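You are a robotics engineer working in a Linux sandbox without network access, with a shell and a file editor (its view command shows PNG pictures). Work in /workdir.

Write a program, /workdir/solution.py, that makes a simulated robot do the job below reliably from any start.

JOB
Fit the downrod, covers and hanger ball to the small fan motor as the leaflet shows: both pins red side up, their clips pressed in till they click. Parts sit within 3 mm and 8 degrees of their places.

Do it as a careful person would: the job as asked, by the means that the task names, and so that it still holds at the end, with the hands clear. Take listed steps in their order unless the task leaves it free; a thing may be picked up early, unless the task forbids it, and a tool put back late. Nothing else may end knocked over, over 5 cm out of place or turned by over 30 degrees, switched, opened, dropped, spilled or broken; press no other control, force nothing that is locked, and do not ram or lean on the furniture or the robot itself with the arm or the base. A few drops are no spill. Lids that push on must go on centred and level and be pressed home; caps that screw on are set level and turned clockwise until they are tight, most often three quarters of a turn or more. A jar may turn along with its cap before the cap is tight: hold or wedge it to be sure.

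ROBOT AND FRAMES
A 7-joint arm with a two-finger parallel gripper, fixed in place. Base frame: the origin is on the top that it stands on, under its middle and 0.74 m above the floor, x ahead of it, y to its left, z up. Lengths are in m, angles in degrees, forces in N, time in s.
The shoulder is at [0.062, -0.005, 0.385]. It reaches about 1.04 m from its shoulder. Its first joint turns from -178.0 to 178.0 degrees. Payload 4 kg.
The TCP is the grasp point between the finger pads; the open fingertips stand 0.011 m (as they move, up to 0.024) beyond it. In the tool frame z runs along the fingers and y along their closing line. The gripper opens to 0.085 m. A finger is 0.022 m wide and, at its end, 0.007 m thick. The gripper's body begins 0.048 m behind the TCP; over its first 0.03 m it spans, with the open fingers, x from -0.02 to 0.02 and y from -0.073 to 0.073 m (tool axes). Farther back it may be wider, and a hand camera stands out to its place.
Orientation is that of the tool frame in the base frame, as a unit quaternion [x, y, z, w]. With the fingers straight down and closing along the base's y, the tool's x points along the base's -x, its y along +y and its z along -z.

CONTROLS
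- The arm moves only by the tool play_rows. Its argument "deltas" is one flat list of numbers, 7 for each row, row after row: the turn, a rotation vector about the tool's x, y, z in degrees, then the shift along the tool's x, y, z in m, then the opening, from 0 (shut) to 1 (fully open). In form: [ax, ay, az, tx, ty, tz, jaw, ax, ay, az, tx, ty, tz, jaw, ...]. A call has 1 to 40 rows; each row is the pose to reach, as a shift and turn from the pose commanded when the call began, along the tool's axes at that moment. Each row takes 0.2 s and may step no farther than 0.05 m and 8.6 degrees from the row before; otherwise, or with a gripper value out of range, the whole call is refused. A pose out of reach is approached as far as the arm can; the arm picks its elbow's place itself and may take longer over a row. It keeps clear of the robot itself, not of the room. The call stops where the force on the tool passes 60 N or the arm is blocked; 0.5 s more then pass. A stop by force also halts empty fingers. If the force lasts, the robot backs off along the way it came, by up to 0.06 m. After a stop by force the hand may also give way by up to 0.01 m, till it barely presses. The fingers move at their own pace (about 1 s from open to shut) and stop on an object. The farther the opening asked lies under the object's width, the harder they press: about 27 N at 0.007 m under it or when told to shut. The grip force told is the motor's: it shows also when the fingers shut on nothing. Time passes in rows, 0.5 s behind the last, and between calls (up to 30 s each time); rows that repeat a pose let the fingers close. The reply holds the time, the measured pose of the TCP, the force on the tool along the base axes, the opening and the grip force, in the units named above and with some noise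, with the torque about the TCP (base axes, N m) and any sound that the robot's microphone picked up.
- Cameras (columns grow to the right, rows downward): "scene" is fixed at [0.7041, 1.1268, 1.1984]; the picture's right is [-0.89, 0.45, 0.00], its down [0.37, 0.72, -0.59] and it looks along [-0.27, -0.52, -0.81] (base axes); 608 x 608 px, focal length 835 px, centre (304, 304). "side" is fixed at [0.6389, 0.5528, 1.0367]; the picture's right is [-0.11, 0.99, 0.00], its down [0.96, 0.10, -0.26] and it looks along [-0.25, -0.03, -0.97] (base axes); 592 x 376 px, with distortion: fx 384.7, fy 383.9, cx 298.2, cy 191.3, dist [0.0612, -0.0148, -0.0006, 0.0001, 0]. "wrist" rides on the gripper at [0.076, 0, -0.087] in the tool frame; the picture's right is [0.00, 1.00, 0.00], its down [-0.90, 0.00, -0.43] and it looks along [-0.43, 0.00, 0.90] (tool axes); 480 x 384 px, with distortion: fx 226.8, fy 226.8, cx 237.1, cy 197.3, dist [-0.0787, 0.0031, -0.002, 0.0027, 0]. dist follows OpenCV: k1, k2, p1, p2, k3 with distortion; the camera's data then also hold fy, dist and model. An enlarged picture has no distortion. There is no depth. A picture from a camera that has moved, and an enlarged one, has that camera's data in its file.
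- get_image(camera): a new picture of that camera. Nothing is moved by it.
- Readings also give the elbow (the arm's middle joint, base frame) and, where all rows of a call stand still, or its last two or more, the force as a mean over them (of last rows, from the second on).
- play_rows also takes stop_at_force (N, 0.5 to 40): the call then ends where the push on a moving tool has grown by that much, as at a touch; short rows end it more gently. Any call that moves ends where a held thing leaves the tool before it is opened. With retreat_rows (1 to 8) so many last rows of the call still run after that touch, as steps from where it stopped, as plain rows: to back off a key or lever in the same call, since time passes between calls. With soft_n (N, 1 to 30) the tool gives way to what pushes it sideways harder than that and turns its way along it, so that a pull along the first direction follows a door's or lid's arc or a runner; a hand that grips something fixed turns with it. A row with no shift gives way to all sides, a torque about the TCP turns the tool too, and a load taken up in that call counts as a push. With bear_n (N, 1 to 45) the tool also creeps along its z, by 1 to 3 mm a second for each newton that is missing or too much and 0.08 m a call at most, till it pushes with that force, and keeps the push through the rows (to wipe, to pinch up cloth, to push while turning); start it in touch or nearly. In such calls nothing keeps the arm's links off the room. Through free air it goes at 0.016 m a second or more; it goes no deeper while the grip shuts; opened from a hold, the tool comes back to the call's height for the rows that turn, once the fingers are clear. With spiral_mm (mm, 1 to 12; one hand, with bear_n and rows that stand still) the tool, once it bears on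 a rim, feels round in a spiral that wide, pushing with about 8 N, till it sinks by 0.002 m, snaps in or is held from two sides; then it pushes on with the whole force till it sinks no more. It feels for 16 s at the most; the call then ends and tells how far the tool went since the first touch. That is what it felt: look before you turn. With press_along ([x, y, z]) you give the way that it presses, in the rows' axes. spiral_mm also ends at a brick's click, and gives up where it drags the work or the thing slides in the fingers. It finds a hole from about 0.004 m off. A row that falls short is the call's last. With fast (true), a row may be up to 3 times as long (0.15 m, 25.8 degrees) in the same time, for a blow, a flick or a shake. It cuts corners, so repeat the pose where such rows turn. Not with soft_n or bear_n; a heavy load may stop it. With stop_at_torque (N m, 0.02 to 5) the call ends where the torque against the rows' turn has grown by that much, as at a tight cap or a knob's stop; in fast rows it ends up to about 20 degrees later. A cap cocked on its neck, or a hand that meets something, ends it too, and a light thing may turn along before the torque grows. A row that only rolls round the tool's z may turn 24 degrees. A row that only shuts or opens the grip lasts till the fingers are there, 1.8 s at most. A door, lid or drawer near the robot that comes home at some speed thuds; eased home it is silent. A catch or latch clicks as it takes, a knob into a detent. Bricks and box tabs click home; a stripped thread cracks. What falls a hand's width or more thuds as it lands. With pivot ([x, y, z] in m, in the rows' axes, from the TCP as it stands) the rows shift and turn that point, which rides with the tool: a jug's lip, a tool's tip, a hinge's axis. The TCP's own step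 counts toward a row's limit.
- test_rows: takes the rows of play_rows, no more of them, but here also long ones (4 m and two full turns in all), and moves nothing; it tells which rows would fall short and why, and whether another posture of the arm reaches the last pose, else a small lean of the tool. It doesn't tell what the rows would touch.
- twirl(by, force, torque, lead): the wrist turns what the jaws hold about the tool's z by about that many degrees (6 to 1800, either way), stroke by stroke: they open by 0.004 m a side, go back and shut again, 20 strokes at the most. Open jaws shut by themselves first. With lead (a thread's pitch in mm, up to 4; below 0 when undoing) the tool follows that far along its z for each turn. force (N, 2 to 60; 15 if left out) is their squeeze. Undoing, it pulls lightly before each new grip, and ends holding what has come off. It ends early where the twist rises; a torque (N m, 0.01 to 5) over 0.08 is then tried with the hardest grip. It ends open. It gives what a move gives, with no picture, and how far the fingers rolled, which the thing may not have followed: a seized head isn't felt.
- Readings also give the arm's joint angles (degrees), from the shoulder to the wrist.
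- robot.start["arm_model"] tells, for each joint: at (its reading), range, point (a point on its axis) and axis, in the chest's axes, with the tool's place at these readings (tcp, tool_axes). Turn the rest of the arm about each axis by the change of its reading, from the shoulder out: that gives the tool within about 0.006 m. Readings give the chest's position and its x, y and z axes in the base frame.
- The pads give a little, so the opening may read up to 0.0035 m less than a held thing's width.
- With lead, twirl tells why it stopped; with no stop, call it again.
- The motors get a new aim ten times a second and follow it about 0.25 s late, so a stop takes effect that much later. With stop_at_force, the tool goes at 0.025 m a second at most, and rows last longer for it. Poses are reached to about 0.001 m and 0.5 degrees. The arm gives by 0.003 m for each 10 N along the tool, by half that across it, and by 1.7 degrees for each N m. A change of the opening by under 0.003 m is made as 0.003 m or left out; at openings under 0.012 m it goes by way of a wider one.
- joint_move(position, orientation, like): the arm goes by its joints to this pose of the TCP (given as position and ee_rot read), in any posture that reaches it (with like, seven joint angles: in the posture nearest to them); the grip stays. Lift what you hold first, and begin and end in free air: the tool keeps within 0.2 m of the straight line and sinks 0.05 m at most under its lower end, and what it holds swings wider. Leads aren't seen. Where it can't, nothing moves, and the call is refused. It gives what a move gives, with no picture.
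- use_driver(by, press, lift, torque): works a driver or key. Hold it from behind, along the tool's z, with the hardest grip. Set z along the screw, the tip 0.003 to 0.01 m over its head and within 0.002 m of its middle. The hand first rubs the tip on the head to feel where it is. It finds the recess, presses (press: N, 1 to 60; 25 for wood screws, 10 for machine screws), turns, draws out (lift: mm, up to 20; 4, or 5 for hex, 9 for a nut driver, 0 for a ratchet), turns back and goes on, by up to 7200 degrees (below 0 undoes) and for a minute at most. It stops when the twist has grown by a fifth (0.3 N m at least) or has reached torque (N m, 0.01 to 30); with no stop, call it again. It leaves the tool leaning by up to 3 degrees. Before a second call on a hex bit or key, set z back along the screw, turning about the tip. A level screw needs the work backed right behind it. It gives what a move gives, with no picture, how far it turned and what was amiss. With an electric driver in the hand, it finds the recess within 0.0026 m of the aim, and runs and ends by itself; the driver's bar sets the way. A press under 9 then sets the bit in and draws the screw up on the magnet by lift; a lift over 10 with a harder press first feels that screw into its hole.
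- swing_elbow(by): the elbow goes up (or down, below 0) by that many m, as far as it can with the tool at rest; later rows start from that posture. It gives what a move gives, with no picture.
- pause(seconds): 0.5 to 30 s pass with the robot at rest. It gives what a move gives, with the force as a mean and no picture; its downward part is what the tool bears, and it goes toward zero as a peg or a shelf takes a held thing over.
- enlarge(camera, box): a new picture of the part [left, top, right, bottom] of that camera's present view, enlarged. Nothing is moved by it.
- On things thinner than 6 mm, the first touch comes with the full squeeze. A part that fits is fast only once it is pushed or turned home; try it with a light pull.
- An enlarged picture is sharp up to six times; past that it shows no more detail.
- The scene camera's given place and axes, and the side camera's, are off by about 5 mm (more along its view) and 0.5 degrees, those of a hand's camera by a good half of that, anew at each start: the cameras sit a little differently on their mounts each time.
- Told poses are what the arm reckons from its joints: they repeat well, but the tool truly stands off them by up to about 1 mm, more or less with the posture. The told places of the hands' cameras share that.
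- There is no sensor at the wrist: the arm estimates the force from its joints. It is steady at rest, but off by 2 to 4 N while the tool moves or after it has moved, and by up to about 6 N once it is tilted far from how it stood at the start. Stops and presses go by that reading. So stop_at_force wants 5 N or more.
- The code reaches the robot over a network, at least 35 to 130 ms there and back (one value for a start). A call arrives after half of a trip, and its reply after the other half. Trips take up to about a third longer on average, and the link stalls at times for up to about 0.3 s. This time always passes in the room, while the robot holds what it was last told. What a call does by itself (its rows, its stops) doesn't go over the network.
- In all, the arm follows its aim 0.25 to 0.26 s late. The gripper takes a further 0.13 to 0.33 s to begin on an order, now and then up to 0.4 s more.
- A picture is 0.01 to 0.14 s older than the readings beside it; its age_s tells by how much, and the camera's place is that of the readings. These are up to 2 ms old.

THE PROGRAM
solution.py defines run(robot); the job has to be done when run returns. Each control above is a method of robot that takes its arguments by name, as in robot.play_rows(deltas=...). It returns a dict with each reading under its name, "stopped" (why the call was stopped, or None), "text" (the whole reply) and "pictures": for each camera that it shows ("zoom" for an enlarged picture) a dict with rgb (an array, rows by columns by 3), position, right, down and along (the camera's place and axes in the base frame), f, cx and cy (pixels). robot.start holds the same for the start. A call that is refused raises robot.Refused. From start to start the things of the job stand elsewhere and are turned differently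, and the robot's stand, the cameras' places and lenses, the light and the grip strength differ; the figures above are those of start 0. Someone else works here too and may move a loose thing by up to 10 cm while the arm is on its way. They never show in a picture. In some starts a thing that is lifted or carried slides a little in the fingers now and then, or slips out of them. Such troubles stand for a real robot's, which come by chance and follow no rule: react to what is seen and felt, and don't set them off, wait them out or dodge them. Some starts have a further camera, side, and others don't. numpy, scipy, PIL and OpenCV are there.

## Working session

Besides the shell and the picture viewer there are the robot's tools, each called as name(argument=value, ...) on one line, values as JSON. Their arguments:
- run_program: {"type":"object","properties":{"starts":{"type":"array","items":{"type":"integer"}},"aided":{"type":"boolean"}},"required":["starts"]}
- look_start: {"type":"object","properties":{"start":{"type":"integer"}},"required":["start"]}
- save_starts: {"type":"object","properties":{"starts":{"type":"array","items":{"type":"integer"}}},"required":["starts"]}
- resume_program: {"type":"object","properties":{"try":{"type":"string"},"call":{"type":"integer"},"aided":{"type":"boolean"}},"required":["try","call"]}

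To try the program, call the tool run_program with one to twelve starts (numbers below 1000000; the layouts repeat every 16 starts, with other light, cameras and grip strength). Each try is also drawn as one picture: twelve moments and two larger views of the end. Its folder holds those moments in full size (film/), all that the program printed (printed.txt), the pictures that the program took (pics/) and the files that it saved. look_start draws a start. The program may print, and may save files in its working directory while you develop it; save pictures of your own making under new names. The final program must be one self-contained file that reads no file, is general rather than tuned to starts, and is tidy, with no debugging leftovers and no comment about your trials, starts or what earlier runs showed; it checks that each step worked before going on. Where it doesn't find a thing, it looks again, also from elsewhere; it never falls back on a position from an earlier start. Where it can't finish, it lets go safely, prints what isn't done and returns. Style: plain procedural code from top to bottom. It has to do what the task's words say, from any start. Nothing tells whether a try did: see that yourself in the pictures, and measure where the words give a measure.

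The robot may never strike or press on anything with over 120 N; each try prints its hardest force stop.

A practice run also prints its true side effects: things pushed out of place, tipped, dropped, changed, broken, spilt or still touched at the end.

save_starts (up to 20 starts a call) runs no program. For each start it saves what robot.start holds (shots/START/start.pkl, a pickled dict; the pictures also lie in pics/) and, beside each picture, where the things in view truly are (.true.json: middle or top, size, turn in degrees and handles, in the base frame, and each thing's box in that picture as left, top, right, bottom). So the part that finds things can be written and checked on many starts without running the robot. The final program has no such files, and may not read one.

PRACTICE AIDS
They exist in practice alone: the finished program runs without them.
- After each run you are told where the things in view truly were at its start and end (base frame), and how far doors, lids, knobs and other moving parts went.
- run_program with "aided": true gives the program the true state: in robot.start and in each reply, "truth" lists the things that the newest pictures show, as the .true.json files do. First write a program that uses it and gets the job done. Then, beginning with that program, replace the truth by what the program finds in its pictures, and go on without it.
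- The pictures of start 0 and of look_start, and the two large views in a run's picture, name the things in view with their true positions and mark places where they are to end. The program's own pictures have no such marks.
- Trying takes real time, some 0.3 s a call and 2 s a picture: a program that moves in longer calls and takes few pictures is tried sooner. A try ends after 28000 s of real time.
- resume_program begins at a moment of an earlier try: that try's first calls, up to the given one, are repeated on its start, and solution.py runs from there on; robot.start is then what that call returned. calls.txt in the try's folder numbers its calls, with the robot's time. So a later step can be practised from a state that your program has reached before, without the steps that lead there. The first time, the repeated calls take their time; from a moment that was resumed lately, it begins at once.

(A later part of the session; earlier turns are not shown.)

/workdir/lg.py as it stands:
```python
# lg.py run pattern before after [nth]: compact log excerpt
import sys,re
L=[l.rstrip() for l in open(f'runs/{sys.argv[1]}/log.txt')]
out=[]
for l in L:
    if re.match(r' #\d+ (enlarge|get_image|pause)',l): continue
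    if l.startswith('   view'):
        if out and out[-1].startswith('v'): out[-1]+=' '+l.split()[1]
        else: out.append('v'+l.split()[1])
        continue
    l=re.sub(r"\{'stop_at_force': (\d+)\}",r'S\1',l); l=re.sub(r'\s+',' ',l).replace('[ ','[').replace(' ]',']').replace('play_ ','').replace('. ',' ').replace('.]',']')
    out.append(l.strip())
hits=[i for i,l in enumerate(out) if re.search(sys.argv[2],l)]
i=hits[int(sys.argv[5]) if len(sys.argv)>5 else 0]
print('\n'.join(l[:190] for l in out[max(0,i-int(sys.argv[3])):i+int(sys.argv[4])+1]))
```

run_program(starts=[176,177,178,179,180,181,182,183,184,185,186,187], aided=true)

```text
start 176: the program ran to its end; ended at 1074 s after 765 calls; force stops 0; side effects: none; picture: runs/025_start176/film.png
truly, at the start (base frame, m): short downrod middle [0.217, 0.665, 0.085], turned 115.0 degrees; cross pin middle [0.151, 0.723, 0.012], turned -53.0 degrees; coupling cover middle [0.302, 0.675, 0.053], turned 2.0 degrees; trim ring middle [0.382, 0.227, 0.014], turned -148.0 degrees; white canopy middle [0.219, 0.284, 0.035], turned -157.0 degrees; hanger ball middle [0.227, 0.765, 0.035], turned 60.0 degrees; cross pin middle [0.487, 0.557, 0.01], turned 171.0 degrees; spring clip middle [0.394, 0.284, 0.034], turned 90.0 degrees; spring clip middle [0.394, 0.344, 0.034], turned 90.0 degrees; small fan motor middle [0.282, 0.49, 0.066], turned 90.0 degrees; green kit board middle [0.312, 0.49, 0.017], turned 90.0 degrees; downrod leaflet middle [0.002, 0.454, 0.133], turned 88.0 degrees
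truly, at the end (base frame, m): short downrod middle [0.284, 0.49, 0.167], turned 88.0 degrees; cross pin middle [0.282, 0.49, 0.107], turned 89.0 degrees; coupling cover middle [0.284, 0.49, 0.126], turned 1.0 degrees; trim ring middle [0.285, 0.491, 0.149], turned 165.0 degrees; white canopy middle [0.284, 0.49, 0.181], turned -55.0 degrees; hanger ball middle [0.285, 0.49, 0.22], turned 88.0 degrees; cross pin middle [0.286, 0.49, 0.227], turned 88.0 degrees; spring clip middle [0.282, 0.469, 0.238], turned 100.0 degrees; small fan motor middle [0.283, 0.49, 0.066], turned 90.0 degrees; green kit board middle [0.312, 0.49, 0.017], turned 90.0 degrees; downrod leaflet middle [0.002, 0.454, 0.133], turned 88.0 degrees
Trying again: the upper clip did not click.
Stopped: there is no way to reach the upper clip. Not fitted: upper clip.

start 177: the program ran to its end; ended at 681 s after 446 calls; force stops 0; side effects: none; picture: runs/025_start177/film.png
truly, at the start (base frame, m): short downrod middle [0.615, -0.167, 0.085], turned 25.0 degrees; cross pin middle [0.452, -0.389, 0.014], turned 156.0 degrees; coupling cover middle [0.787, -0.363, 0.053], turned -99.0 degrees; trim ring middle [0.28, -0.405, 0.014], turned 96.0 degrees; white canopy middle [0.205, -0.197, 0.035], turned 0.0 degrees; hanger ball middle [0.715, -0.177, 0.035], turned -30.0 degrees; cross pin middle [0.732, -0.257, 0.014], turned 51.0 degrees; spring clip middle [0.235, -0.344, 0.034], turned 0.0 degrees; spring clip middle [0.295, -0.344, 0.034], turned 0.0 degrees; small fan motor middle [0.44, -0.232, 0.066], turned 0.0 degrees; green kit board middle [0.44, -0.262, 0.017], turned 0.0 degrees; downrod leaflet middle [0.454, 0.046, 0.133], turned 5.0 degrees
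truly, at the end (base frame, m): short downrod middle [0.44, -0.232, 0.167], turned 0.0 degrees; cross pin middle [0.452, -0.389, 0.014], turned 156.0 degrees; coupling cover middle [0.787, -0.363, 0.053], turned -99.0 degrees; trim ring middle [0.28, -0.405, 0.014], turned 96.0 degrees; white canopy middle [0.205, -0.197, 0.035], turned 0.0 degrees; hanger ball middle [0.715, -0.177, 0.035], turned -30.0 degrees; cross pin middle [0.441, -0.232, 0.107], turned 0.0 degrees; spring clip middle [0.268, -0.342, 0.018], turned 0.0 degrees; spring clip middle [0.422, -0.229, 0.118], turned -26.0 degrees; small fan motor middle [0.44, -0.232, 0.066], turned 0.0 degrees; downrod leaflet middle [0.454, 0.046, 0.133], turned 5.0 degrees; green kit board middle [0.44, -0.262, 0.017], turned 0.0 degrees
Trying again: the lower clip did not click.
Trying again: the lower clip is not seen where it was.
Trying again: the lower clip is not seen where it was.
Stopped: there is no way to take the lower clip. Not fitted: lower clip, cover, ring, canopy, ball, upper pin, upper clip.

start 178: the program ran to its end; ended at 383 s after 295 calls; force stops 0; side effects: none; picture: runs/025_start178/film.png
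truly, at the start (base frame, m): short downrod middle [0.385, -0.183, 0.085], turned -155.0 degrees; cross pin middle [0.222, -0.157, 0.014], turned -80.0 degrees; coupling cover middle [0.367, 0.004, 0.053], turned -107.0 degrees; trim ring middle [0.884, 0.056, 0.014], turned 13.0 degrees; white canopy middle [0.782, -0.199, 0.035], turned -85.0 degrees; hanger ball middle [0.285, -0.173, 0.035], turned 150.0 degrees; cross pin middle [0.629, 0.037, 0.014], turned -99.0 degrees; spring clip middle [0.704, -0.006, 0.034], turned -180.0 degrees; downrod leaflet middle [0.59, -0.391, 0.133], turned 178.0 degrees; small fan motor middle [0.56, -0.118, 0.066], turned 180.0 degrees; green kit board middle [0.56, -0.088, 0.017], turned 180.0 degrees
truly, at the end (base frame, m): short downrod middle [0.56, -0.118, 0.167], turned 179.0 degrees; cross pin middle [0.559, -0.118, 0.107], turned 180.0 degrees; coupling cover middle [0.367, 0.004, 0.053], turned -107.0 degrees; trim ring middle [0.884, 0.056, 0.014], turned 13.0 degrees; white canopy middle [0.782, -0.199, 0.035], turned -85.0 degrees; hanger ball middle [0.285, -0.173, 0.035], turned 150.0 degrees; cross pin middle [0.629, 0.037, 0.014], turned -99.0 degrees; spring clip middle [0.58, -0.121, 0.117], turned -169.0 degrees; small fan motor middle [0.56, -0.118, 0.066], turned 180.0 degrees; green kit board middle [0.56, -0.088, 0.017], turned -180.0 degrees; downrod leaflet middle [0.59, -0.391, 0.133], turned 178.0 degrees
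Stopped: there is no way to reach the lower clip. Not fitted: lower clip, cover, ring, canopy, ball, upper pin, upper clip.

start 179: the program ran to its end; ended at 1007 s after 543 calls; force stops 0; side effects: none; picture: runs/025_start179/film.png
truly, at the start (base frame, m): short downrod middle [0.553, 0.317, 0.085], turned 70.0 degrees; cross pin middle [0.66, 0.051, 0.005], turned 47.0 degrees; coupling cover middle [0.785, 0.234, 0.053], turned -162.0 degrees; trim ring middle [0.538, -0.064, 0.013], turned 180.0 degrees; white canopy middle [0.306, -0.032, 0.035], turned -25.0 degrees; hanger ball middle [0.631, 0.381, 0.035], turned 15.0 degrees; cross pin middle [0.68, 0.349, 0.014], turned 36.0 degrees; spring clip middle [0.41, -0.076, 0.034], turned 45.0 degrees; small fan motor middle [0.475, 0.147, 0.066], turned 45.0 degrees; green kit board middle [0.496, 0.126, 0.017], turned 45.0 degrees; downrod leaflet middle [0.264, 0.308, 0.133], turned 42.0 degrees
truly, at the end (base frame, m): short downrod middle [0.527, 0.249, 0.182], turned 33.0 degrees; cross pin middle [0.66, 0.051, 0.005], turned 47.0 degrees; coupling cover middle [0.532, 0.261, 0.143], turned 165.0 degrees; trim ring middle [0.529, 0.253, 0.164], turned -180.0 degrees; white canopy middle [0.432, 0.18, 0.047], turned 179.0 degrees; hanger ball middle [0.632, 0.382, 0.035], turned 15.0 degrees; cross pin middle [0.537, 0.267, 0.126], turned 34.0 degrees; spring clip middle [0.41, -0.076, 0.034], turned 45.0 degrees; downrod leaflet middle [0.264, 0.308, 0.133], turned 42.0 degrees; green kit board middle [0.496, 0.126, 0.017], turned 45.0 degrees; small fan motor middle [0.543, 0.279, 0.086], turned 34.0 degrees
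Trying again: the arm was stopped on its way.
Trying again: the canopy is not seen where it was.
Stopped: not found: canopy. Not fitted: canopy, ball, upper pin, upper clip.

start 180: the program ran to its end; ended at 594 s after 367 calls; force stops 0; side effects: none; picture: runs/025_start180/film.png
truly, at the start (base frame, m): short downrod middle [0.588, 0.352, 0.085], turned 70.0 degrees; cross pin middle [0.663, 0.5, 0.014], turned -45.0 degrees; coupling cover middle [0.776, 0.198, 0.053], turned -172.0 degrees; trim ring middle [0.542, -0.068, 0.012], turned -85.0 degrees; white canopy middle [0.332, -0.086, 0.035], turned 135.0 degrees; hanger ball middle [0.666, 0.416, 0.035], turned 15.0 degrees; cross pin middle [0.704, 0.112, 0.013], turned 158.0 degrees; spring clip middle [0.445, -0.041, 0.034], turned 45.0 degrees; downrod leaflet middle [0.305, 0.38, 0.133], turned 49.0 degrees; small fan motor middle [0.511, 0.182, 0.066], turned 45.0 degrees; green kit board middle [0.532, 0.161, 0.017], turned 45.0 degrees
truly, at the end (base frame, m): short downrod middle [0.51, 0.182, 0.167], turned 45.0 degrees; cross pin middle [0.663, 0.499, 0.014], turned -45.0 degrees; coupling cover middle [0.776, 0.198, 0.053], turned -172.0 degrees; trim ring middle [0.542, -0.069, 0.012], turned -85.0 degrees; white canopy middle [0.331, -0.086, 0.035], turned 135.0 degrees; hanger ball middle [0.666, 0.416, 0.035], turned 15.0 degrees; cross pin middle [0.51, 0.182, 0.107], turned 45.0 degrees; spring clip middle [0.445, -0.041, 0.034], turned 45.0 degrees; spring clip middle [0.493, 0.17, 0.117], turned 44.0 degrees; small fan motor middle [0.51, 0.182, 0.066], turned 45.0 degrees; downrod leaflet middle [0.305, 0.38, 0.133], turned 49.0 degrees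; green kit board middle [0.532, 0.161, 0.017], turned 45.0 degrees
Stopped: not found: lower pin. Not fitted: lower clip, cover, ring, canopy, ball, upper pin, upper clip.

start 181: the program ran to its end; ended at 1212 s after 816 calls; force stops 0; side effects: none; picture: runs/025_start181/film.png
truly, at the start (base frame, m): short downrod middle [0.588, 0.282, 0.085], turned 70.0 degrees; cross pin middle [0.589, 0.347, 0.014], turned 33.0 degrees; coupling cover middle [0.824, 0.292, 0.053], turned 8.0 degrees; trim ring middle [0.232, -0.176, 0.005], turned 54.0 degrees; white canopy middle [0.303, -0.006, 0.035], turned -169.0 degrees; hanger ball middle [0.666, 0.345, 0.035], turned 15.0 degrees; cross pin middle [0.765, 0.092, 0.011], turned 10.0 degrees
truly, at the end (base frame, m): short downrod middle [0.511, 0.112, 0.167], turned 42.0 degrees; cross pin middle [0.511, 0.112, 0.107], turned 44.0 degrees; coupling cover middle [0.511, 0.111, 0.126], turned -24.0 degrees; trim ring middle [0.512, 0.111, 0.149], turned -128.0 degrees; white canopy middle [0.512, 0.111, 0.181], turned 169.0 degrees; hanger ball middle [0.51, 0.112, 0.22], turned 41.0 degrees; cross pin middle [0.512, 0.113, 0.227], turned 41.0 degrees; spring clip middle [0.494, 0.102, 0.238], turned 40.0 degrees; small fan motor middle [0.511, 0.112, 0.066], turned 45.0 degrees; green kit board middle [0.532, 0.091, 0.017], turned 45.0 degrees; downrod leaflet middle [0.333, 0.325, 0.133], turned 49.0 degrees
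Trying again: the canopy slipped out of the fingers.
Trying again: the canopy slipped out of the fingers.
Trying again: the upper pin slipped out of the fingers.
Trying again: the fingers did not close on the upper pin.

start 182: the program ran to its end; ended at 1067 s after 740 calls; force stops 0; side effects: none; picture: runs/025_start182/film.png
truly, at the start (base frame, m): short downrod middle [0.588, 0.282, 0.085], turned 70.0 degrees; cross pin middle [0.623, 0.254, 0.014], turned 51.0 degrees; coupling cover middle [0.783, 0.294, 0.053], turned 81.0 degrees; trim ring middle [0.487, -0.166, 0.014], turned -86.0 degrees; white canopy middle [0.34, -0.049, 0.035], turned 3.0 degrees; hanger ball middle [0.666, 0.345, 0.035], turned 15.0 degrees; cross pin middle [0.615, 0.017, 0.014], turned -162.0 degrees; spring clip middle [0.445, -0.112, 0.034], turned 45.0 degrees; spring clip middle [0.487, -0.069, 0.034], turned 45.0 degrees; small fan motor middle [0.511, 0.112, 0.066], turned 45.0 degrees; green kit board middle [0.532, 0.091, 0.017], turned 45.0 degrees
truly, at the end (base frame, m): short downrod middle [0.511, 0.112, 0.167], turned 45.0 degrees; cross pin middle [0.511, 0.112, 0.107], turned 45.0 degrees; coupling cover middle [0.51, 0.111, 0.126], turned 51.0 degrees; trim ring middle [0.51, 0.112, 0.149], turned 20.0 degrees; white canopy middle [0.51, 0.111, 0.181], turned 123.0 degrees; hanger ball middle [0.51, 0.111, 0.22], turned 45.0 degrees; cross pin middle [0.511, 0.112, 0.227], turned 45.0 degrees; spring clip middle [0.494, 0.1, 0.237], turned 46.0 degrees; small fan motor middle [0.511, 0.111, 0.066], turned 45.0 degrees; green kit board middle [0.532, 0.09, 0.017], turned 45.0 degrees; downrod leaflet middle [0.323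, 0.327, 0.133], turned 53.0 degrees
Trying again: the ball slipped out of the fingers.

start 183: the program ran to its end; ended at 1421 s after 1066 calls; force stops 0; side effects: none; picture: runs/025_start183/film.png
truly, at the start (base frame, m): short downrod middle [0.217, 0.615, 0.085], turned 115.0 degrees; cross pin middle [0.278, 0.588, 0.014], turned -106.0 degrees; coupling cover middle [0.47, 0.771, 0.051], turned 128.0 degrees; trim ring middle [0.481, 0.341, 0.012], turned -15.0 degrees; white canopy middle [0.318, 0.097, 0.035], turned -140.0 degrees; hanger ball middle [0.227, 0.715, 0.035], turned 60.0 degrees; cross pin middle [0.369, 0.649, 0.014], turned -32.0 degrees; downrod leaflet middle [0.006, 0.464, 0.133], turned 85.0 degrees; small fan motor middle [0.282, 0.44, 0.066], turned 90.0 degrees; green kit board middle [0.312, 0.44, 0.017], turned 90.0 degrees
truly, at the end (base frame, m): short downrod middle [0.277, 0.341, 0.167], turned 94.0 degrees; cross pin middle [0.277, 0.341, 0.107], turned 93.0 degrees; coupling cover middle [0.47, 0.77, 0.051], turned 129.0 degrees; trim ring middle [0.483, 0.338, 0.012], turned -12.0 degrees; white canopy middle [0.318, 0.093, 0.035], turned -140.0 degrees; hanger ball middle [0.227, 0.711, 0.035], turned 60.0 degrees; cross pin middle [0.382, 0.5, 0.014], turned 100.0 degrees; green kit board middle [0.312, 0.436, 0.017], turned 90.0 degrees; small fan motor middle [0.277, 0.341, 0.066], turned 93.0 degrees; downrod leaflet middle [0.006, 0.464, 0.133], turned 85.0 degrees
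Trying again: the lower pin is not seen where it was.
Trying again: the lower pin is not seen where it was.
Trying again: the lower pin is not seen where it was.
Trying again: the lower pin slipped out of the fingers.
Trying again: the lower pin does not slide home.
Trying again: the lower pin slipped out of the fingers.
Trying again: the lower pin does not slide home.
Trying again: the lower pin does not slide home.
Stopped: the lower pin could not be fitted. Not fitted: lower pin, lower clip, cover, ring, canopy, ball, upper pin, upper clip.

start 184: the program ran to its end; ended at 1164 s after 813 calls; force stops 0; side effects: none; picture: runs/025_start184/film.png
truly, at the start (base frame, m): short downrod middle [0.588, 0.352, 0.085], turned 70.0 degrees; cross pin middle [0.858, 0.34, 0.013], turned -85.0 degrees; coupling cover middle [0.714, 0.211, 0.053], turned 40.0 degrees; trim ring middle [0.344, -0.121, 0.014], turned 112.0 degrees; white canopy middle [0.329, 0.07, 0.035], turned -12.0 degrees; hanger ball middle [0.666, 0.416, 0.035], turned 15.0 degrees; cross pin middle [0.814, 0.231, 0.016], turned -45.0 degrees; spring clip middle [0.445, -0.041, 0.034], turned 45.0 degrees; spring clip middle [0.487, 0.001, 0.034], turned 45.0 degrees; downrod leaflet middle [0.306, 0.363, 0.133], turned 39.0 degrees; small fan motor middle [0.511, 0.182, 0.066], turned 45.0 degrees; green kit board middle [0.532, 0.161, 0.017], turned 45.0 degrees
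truly, at the end (base frame, m): short downrod middle [0.51, 0.183, 0.167], turned 42.0 degrees; cross pin middle [0.51, 0.183, 0.227], turned 42.0 degrees; coupling cover middle [0.51, 0.182, 0.126], turned 27.0 degrees; trim ring middle [0.509, 0.182, 0.149], turned 68.0 degrees; white canopy middle [0.51, 0.182, 0.181], turned 113.0 degrees; hanger ball middle [0.51, 0.182, 0.22], turned 42.0 degrees; cross pin middle [0.51, 0.183, 0.107], turned 44.0 degrees; spring clip middle [0.493, 0.172, 0.237], turned 39.0 degrees; small fan motor middle [0.51, 0.183, 0.066], turned 45.0 degrees; green kit board middle [0.532, 0.161, 0.017], turned 45.0 degrees; downrod leaflet middle [0.306, 0.363, 0.133], turned 39.0 degrees
Trying again: the upper clip did not click.

start 185: the program ran to its end; ended at 971 s after 685 calls; force stops 0; side effects: none; picture: runs/025_start185/film.png
truly, at the start (base frame, m): short downrod middle [0.588, 0.352, 0.085], turned 70.0 degrees; cross pin middle [0.622, 0.039, 0.014], turned -137.0 degrees; coupling cover middle [0.825, 0.349, 0.053], turned 66.0 degrees; trim ring middle [0.499, -0.078, 0.014], turned 12.0 degrees; white canopy middle [0.339, 0.073, 0.035], turned -35.0 degrees; hanger ball middle [0.666, 0.416, 0.035], turned 15.0 degrees; cross pin middle [0.556, -0.021, 0.012], turned -31.0 degrees; small fan motor middle [0.51, 0.183, 0.066], turned 45.0 degrees; green kit board middle [0.532, 0.161, 0.017], turned 45.0 degrees
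truly, at the end (base frame, m): short downrod middle [0.511, 0.182, 0.167], turned 45.0 degrees; cross pin middle [0.511, 0.182, 0.227], turned 45.0 degrees; coupling cover middle [0.511, 0.182, 0.126], turned 51.0 degrees; trim ring middle [0.512, 0.182, 0.149], turned 99.0 degrees; white canopy middle [0.51, 0.183, 0.181], turned 86.0 degrees; hanger ball middle [0.511, 0.182, 0.22], turned 45.0 degrees; cross pin middle [0.511, 0.182, 0.107], turned 45.0 degrees; spring clip middle [0.494, 0.17, 0.237], turned 46.0 degrees; small fan motor middle [0.511, 0.182, 0.066], turned 45.0 degrees; green kit board middle [0.532, 0.161, 0.017], turned 45.0 degrees; downrod leaflet middle [0.32, 0.391, 0.133], turned 34.0 degrees
Trying again: the ring slipped out of the fingers.
Trying again: the ball slipped out of the fingers.

start 186: the program ran to its end; ended at 883 s after 649 calls; force stops 0; side effects: none; picture: runs/025_start186/film.png
truly, at the start (base frame, m): short downrod middle [0.624, 0.388, 0.085], turned 70.0 degrees; cross pin middle [0.771, 0.169, 0.011], turned -86.0 degrees; coupling cover middle [0.867, 0.318, 0.053], turned -4.0 degrees; trim ring middle [0.561, -0.02, 0.014], turned 142.0 degrees; white canopy middle [0.355, 0.076, 0.035], turned 45.0 degrees; hanger ball middle [0.701, 0.451, 0.035], turned 15.0 degrees; cross pin middle [0.599, 0.072, 0.014], turned -160.0 degrees; small fan motor middle [0.546, 0.218, 0.066], turned 45.0 degrees; downrod leaflet middle [0.348, 0.371, 0.133], turned 44.0 degrees; green kit board middle [0.567, 0.197, 0.017], turned 45.0 degrees
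truly, at the end (base frame, m): short downrod middle [0.546, 0.218, 0.167], turned 45.0 degrees; cross pin middle [0.547, 0.219, 0.227], turned 45.0 degrees; coupling cover middle [0.545, 0.217, 0.126], turned 13.0 degrees; trim ring middle [0.546, 0.217, 0.149], turned 172.0 degrees; white canopy middle [0.545, 0.217, 0.181], turned 148.0 degrees; hanger ball middle [0.546, 0.218, 0.22], turned 45.0 degrees; cross pin middle [0.546, 0.218, 0.107], turned 45.0 degrees; spring clip middle [0.53, 0.207, 0.237], turned 47.0 degrees; small fan motor middle [0.546, 0.218, 0.066], turned 45.0 degrees; green kit board middle [0.567, 0.197, 0.017], turned 45.0 degrees; downrod leaflet middle [0.348, 0.371, 0.133], turned 44.0 degrees
Trying again: the rod slipped out of the fingers.

start 187: the program ran to its end; ended at 1094 s after 781 calls; force stops 0; side effects: none; picture: runs/025_start187/film.png
truly, at the start (base frame, m): short downrod middle [0.217, 0.615, 0.085], turned 115.0 degrees; cross pin middle [0.45, 0.42, 0.014], turned 179.0 degrees; coupling cover middle [0.383, 0.773, 0.053], turned -88.0 degrees; trim ring middle [0.468, 0.322, 0.014], turned -14.0 degrees; white canopy middle [0.275, 0.238, 0.035], turned -142.0 degrees; hanger ball middle [0.227, 0.715, 0.035], turned 60.0 degrees; cross pin middle [0.467, 0.536, 0.013], turned -23.0 degrees; spring clip middle [0.394, 0.236, 0.034], turned 90.0 degrees; spring clip middle [0.394, 0.296, 0.034], turned 90.0 degrees; small fan motor middle [0.282, 0.44, 0.066], turned 90.0 degrees; green kit board middle [0.312, 0.44, 0.017], turned 90.0 degrees; downrod leaflet middle [-0.002, 0.464, 0.133], turned 83.0 degrees
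truly, at the end (base frame, m): short downrod middle [0.282, 0.44, 0.167], turned 90.0 degrees; cross pin middle [0.282, 0.44, 0.227], turned 90.0 degrees; coupling cover middle [0.283, 0.439, 0.126], turned -73.0 degrees; trim ring middle [0.284, 0.439, 0.149], turned 13.0 degrees; white canopy middle [0.283, 0.439, 0.181], turned -19.0 degrees; hanger ball middle [0.282, 0.439, 0.22], turned 90.0 degrees; cross pin middle [0.282, 0.44, 0.107], turned 90.0 degrees; spring clip middle [0.423, 0.233, 0.021], turned 86.0 degrees; downrod leaflet middle [-0.002, 0.464, 0.133], turned 83.0 degrees; small fan motor middle [0.282, 0.44, 0.066], turned 90.0 degrees; green kit board middle [0.312, 0.44, 0.017], turned 90.0 degrees
Trying again: the cover slipped out of the fingers.
Trying again: the upper clip slipped out of the fingers.
Trying again: the upper clip is not seen where it was.
Stopped: there is no way to take the upper clip. Not fitted: upper clip.
```

```bash
cd /workdir; python3 lg.py 025_start179 "TROUBLE" 45 6 | grep -v "enlarge\|view" | cut -c1-200
```

```text
v158 159
OBSERVE ok ['ring', 'cover', 'rod'] [] 0.92 [[0.94, 0.65], [0.91, 0.68]] drift [-0.8 -0 0.5] [0 -0.1 0]
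ring change [-0 -0.1 -0.2] [-0 0.2 -0.1] now [0.8 -0.7 263.3] [-0.7 0.6 0.6] misfit [118.9 0.9 0.6]
cover change [0.1 -0.2 0.6] [-0 0.1 -0.1] now [0.9 0.1 82.4] [-0.6 0.2 0.2] misfit [0.9 0.5 0.6]
rod change [0 0 -0] [-0.1 -0.1 -0.1] now [0.7 -0.3 90.5] [-0.6 -0.3 -0.2] misfit [-0.5 0.4 2.1]
#355 S8 t 490.8 [-1.6 5.1 272.1] [-61.4 -43.1 -178.9] F [-2.7 0.3 2.3] w 58.1
v160 161
OBSERVE ok ['ring', 'cover', 'rod'] [] 0.92 [[0.93, 0.65], [0.91, 0.68]] drift [-0.9 0.3 0.6] [0 -0.1 0]
ring change [-0 0 0.2] [-0 -0.1 0.1] now [1 -0.5 248.2] [-0.7 0.3 0] misfit [103.5 0.7 0.3]
cover change [0.2 0 0.3] [-0 -0 0.2] now [1.1 0.2 82.7] [-0.6 0.2 0.3] misfit [1.2 0.6 0.8]
rod change [0 0 -0] [-0 -0.1 0] now [0.7 -0.3 90.5] [-0.6 -0.5 -0.1] misfit [-0.5 0.4 2.2]
#359 S8 t 498.3 [-1.3 5 203.7] [-61.4 -43.1 -178.9] F [-2.2 -1.3 2.8] w 58.1
v162 163
OBSERVE ok ['ring', 'cover', 'rod'] [] 0.86 [[0.88, 0.54], [0.83, 0.54]] drift [-1 0.4 0.3] [0 -0.1 0]
ring change [-0 0 0] [-0 0.1 -0.2] now [1.8 -0.3 180.7] [-0.7 0.4 -0.1] misfit [36.3 0.7 0.5]
cover change [0.1 0 -0.3] [0 -0.2 -0.1] now [1.2 0.2 82.4] [-0.6 -0 0.2] misfit [0.9 0.6 0.6]
rod change [-0 -0 0] [-0.1 0 -0.1] now [0.7 -0.3 90.5] [-0.7 -0.4 -0.2] misfit [-0.5 0.4 2.3]
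#363 S8 t 501.9 [-2.3 5.2 198] [-61.8 -43.2 -177.8] F [-0.9 -0.6 0.7] w 58.1
>> slide_home ring
#364 {'stop_at_force': 7.0} t 506.6 [-2.5 4.9 167.2] [-61.8 -43.2 -177.8] F [-4.2 -0.1 1.3] w 58.1
v164 165
OBSERVE ok ['ring', 'cover', 'rod'] [] 0.79 [[0.76, 0.24], [0.87, 0.44]] drift [-1.1 0.2 0.6] [0.1 -0.2 0.1]
ring change [0 -0.1 0.2] [-0 -0.1 0.2] now [1.2 -0 144.2] [-0.3 -0.5 0.4] misfit [-0.3 0.2 0.9]
cover change [-0.2 -0 0.1] [-0 0.4 -0] now [1 0.2 82.5] [-0.6 0.4 0.2] misfit [1 0.5 0.8]
rod change [-0 0 -0] [-0.1 0.1 -0.1] now [0.7 -0.3 90.5] [-0.8 -0.4 -0.3] misfit [-0.5 0.4 2.3]
v166 167
LIKELIEST ring of 36 q 0.79 colour 0.94 [-0.1 0.1 -0.6] [0 0 0.1] cpu 3
SLID? ring False
>> let_go ring
#370 t 513.5 [-2.3 5 167.2] [-61.8 -43.2 -177.8] F [-4.1 -0 0.9] w 76.8
#371 t 515.9 [-2.5 5.4 218] [-61.8 -43.2 -177.8] F [-3.8 1.7 2] w 76.8
v168 169
OBSERVE ok ['ring', 'cover', 'rod'] [] 0.93 [[0.89, 0.41], [0.95, 0.53]] drift [-0.3 0.1 0] [0.1 -0.2 0.1]
ring change [-0.3 -0.1 -0.2] [-0 0.8 -0.1] now [0.9 -0.2 143.9] [-0.3 0.3 0.3] misfit [-0 0.3 0.1]
cover change [-0.1 0.1 -0.5] [-0 -0.2 0] now [0.8 0.3 82] [-0.6 0.2 0.2] misfit [0.6 0.6 0.6]
rod change [-0 0 -0] [-0 0 0.1] now [0.7 -0.3 90.4] [-0.8 -0.3 -0.2] misfit [-0.6 0.4 2.4]
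DONE ring [-0 0.3 0.1] [0.9 -0.2 143.9] [-0.3 0.3 0.3]
==== checkpoint ring call 374
PLAN canopy cpu 7 ('[61.4 -0 61.9] [-90 0 164]', 'w 4 cost 0', 'direct short 0 roll 0')
>> pick canopy
#375 t 527.4 [-3.1 4.4 217.2] [-61.7 -43 -178.4] F [-3.9 -2.5 2] w 20.9
#376 t 530.1 [-4 5.8 306.9] [-61.6 -42.2 -178.4] F [-2.7 -1.6 -27.4] w 20.5
REFUSED joint_move it found no way there; nothing moved [-6 20 -1 103 2 73 -86]
#377 test_rows every row is in reach
#378 t 532.8 [121.2 26.6 352.5] [-85 -23.2 -140.2] F [-0.9 -0.6 1.4] w 18.0 STOP row 10: the held thing left the tool; t
TROUBLE the arm was stopped on its way
>> recover canopy
#379 t 535.2 [118.6 28.3 396.9] [-84.8 -23.3 -140.8] F [-3 -1.1 0.3] w 21.1
PLAN canopy cpu 6 ('[-15.9 59.3 61.9] [15 0 164]', 'w 4 cost 0', 'direct short 0 roll 0')
>> pick canopy
#380 t 541.5 [118.6 28.3 396.5] [-84.8 -23.4 -140.9] F [-2.5 -1.3 0.1] w 21.1
#381 joint t 552.2 [-193.5 -60.2 279.8] [-134.7 0.2 163.9] F [0.6 0.8 1.5] w 21.1 [-4 23 1 106 1 68 -85]
```

View /workdir/runs/025_start179/film.png

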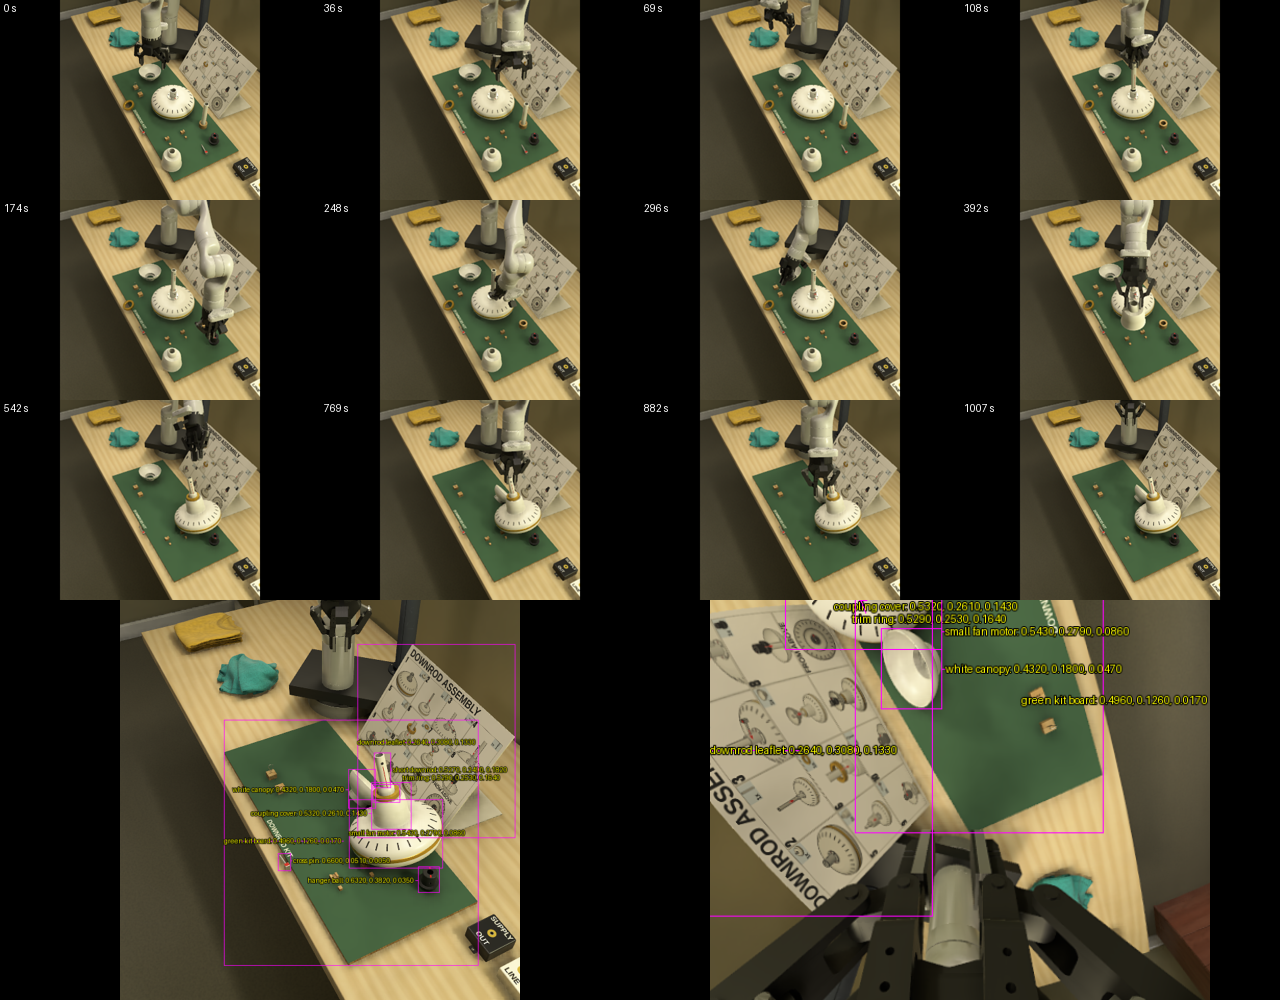

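```bash
cd /workdir && grep -n "set_jaws" src/*.py; grep -n "TROUBLE\|>> \|DONE\|INJECT\|TRUE\|PLAN" runs/025_start183/log.txt | cut -c1-150 | head -60
```

```text
src/d_arm.py:178:def set_jaws(opening):
src/f_kit.py:68:    set_jaws(50)
src/f_kit.py:76:        set_jaws(opening)
src/f_kit.py:83:    set_jaws(FULL_OPENING)
src/h_fit.py:248:            set_jaws(opening)
src/h_fit.py:267:    set_jaws(way["opening"])
src/h_fit.py:277:    set_jaws(max(0.0, way["width"] - 8))
src/h_fit.py:281:        set_jaws(way["opening"])
src/h_fit.py:572:    set_jaws(way["opening"])
src/h_fit.py:599:    set_jaws(0)
38:>> search
96:PLAN rod cpu 3 ('[  0.    0.  148.5] [  0.   0. 180.]', 'w 21 cost 0', 'direct short 0 roll 0')
97:>> pick rod
117:>> lift rod
127:>> bring_in rod
160:>> slide_home rod
169:>> let_go rod
179:DONE rod [0.3 0.7 0.3] [-0.  -0.4 91.3] [ 0.6 -0.  -0. ]
181:PLAN lower pin cpu 1 None
182:PLAN lower pin cpu 1 None
183:PLAN lower pin cpu 10 ('[ 1.  -0.  21.3] [180.  12. 180.]', 'w 12 cost -9', 'place [  69.8 -152.2   16.5] [-129.9   -6.6   -0. ]')
184:>> pick lower pin
205:>> lift lower pin
215:>> lay_down lower pin
234:>> let_go lower pin
245:PLAN lower pin cpu 1 ('[20.9  0.  20.1] [  0.  25. 180.]', 'w 12 cost 6', 'direct short 0 roll 0')
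246:>> pick lower pin
265:>> lift lower pin
275:>> bring_in lower pin
312:>> slide_home lower pin
403:INJECT roll
407:>> let_go lower pin
411:TRUE cross pin [  0.2  -0.  106.9] yaw 1.1 tilt 47
432:PLAN lower pin cpu 5 ('[20.9  0.  16.8] [  0.  25. 180.]', 'w 12 cost -6', 'direct short 0 roll 0')
433:>> pick lower pin
443:TROUBLE the lower pin is not seen where it was
444:>> recover lower pin
463:PLAN lower pin cpu 5 ('[20.9  0.  16.8] [  0.  25. 180.]', 'w 12 cost -6', 'direct short 0 roll 0')
464:>> pick lower pin
474:TROUBLE the lower pin is not seen where it was
475:>> recover lower pin
485:PLAN lower pin cpu 7 ('[20.9  0.  16.8] [  0.  25. 180.]', 'w 12 cost -6', 'direct short 0 roll 0')
486:>> pick lower pin
498:TROUBLE the lower pin is not seen where it was
499:>> recover lower pin
509:PLAN lower pin cpu 4 ('[20.9  0.  21.8] [  0.  25. 180.]', 'w 12 cost 12', 'direct short 0 roll 0')
510:>> pick lower pin
522:PLAN lower pin cpu 10 ('[22.1  5.  18.5] [ -4.8  17.4 164.3]', 'w 13 cost 74', 'direct short 0 roll 0')
523:>> pick lower pin
547:>> roll_upright lower pin
615:>> slide_home lower pin
649:TROUBLE the lower pin slipped out of the fingers
650:>> recover lower pin
689:>> search
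815:PLAN lower pin cpu 0 None
816:PLAN lower pin cpu 1 None
817:PLAN lower pin cpu 13 None
818:PLAN lower pin cpu 7 ('[  5.5 -11.1  26.2] [ 90. -25. 180.]', 'w 11 cost 28', 'place [  74.6 -154.9   16.5] [-109.9   -6.6   -0. ]')
819:>> pick lower pin
840:>> lift lower pin
850:>> lay_down lower pin
863:>> let_go lower pin
874:PLAN lower pin cpu 2 ('[20.9  0.  18.5] [  0.  25. 180.]', 'w 12 cost 0', 'direct short 0 roll 0')
875:>> pick lower pin
895:>> lift lower pin
911:>> bring_in lower pin
948:>> slide_home lower pin
1169:TROUBLE the lower pin does not slide home
1170:>> recover lower pin
1172:>> put_aside lower pin
```

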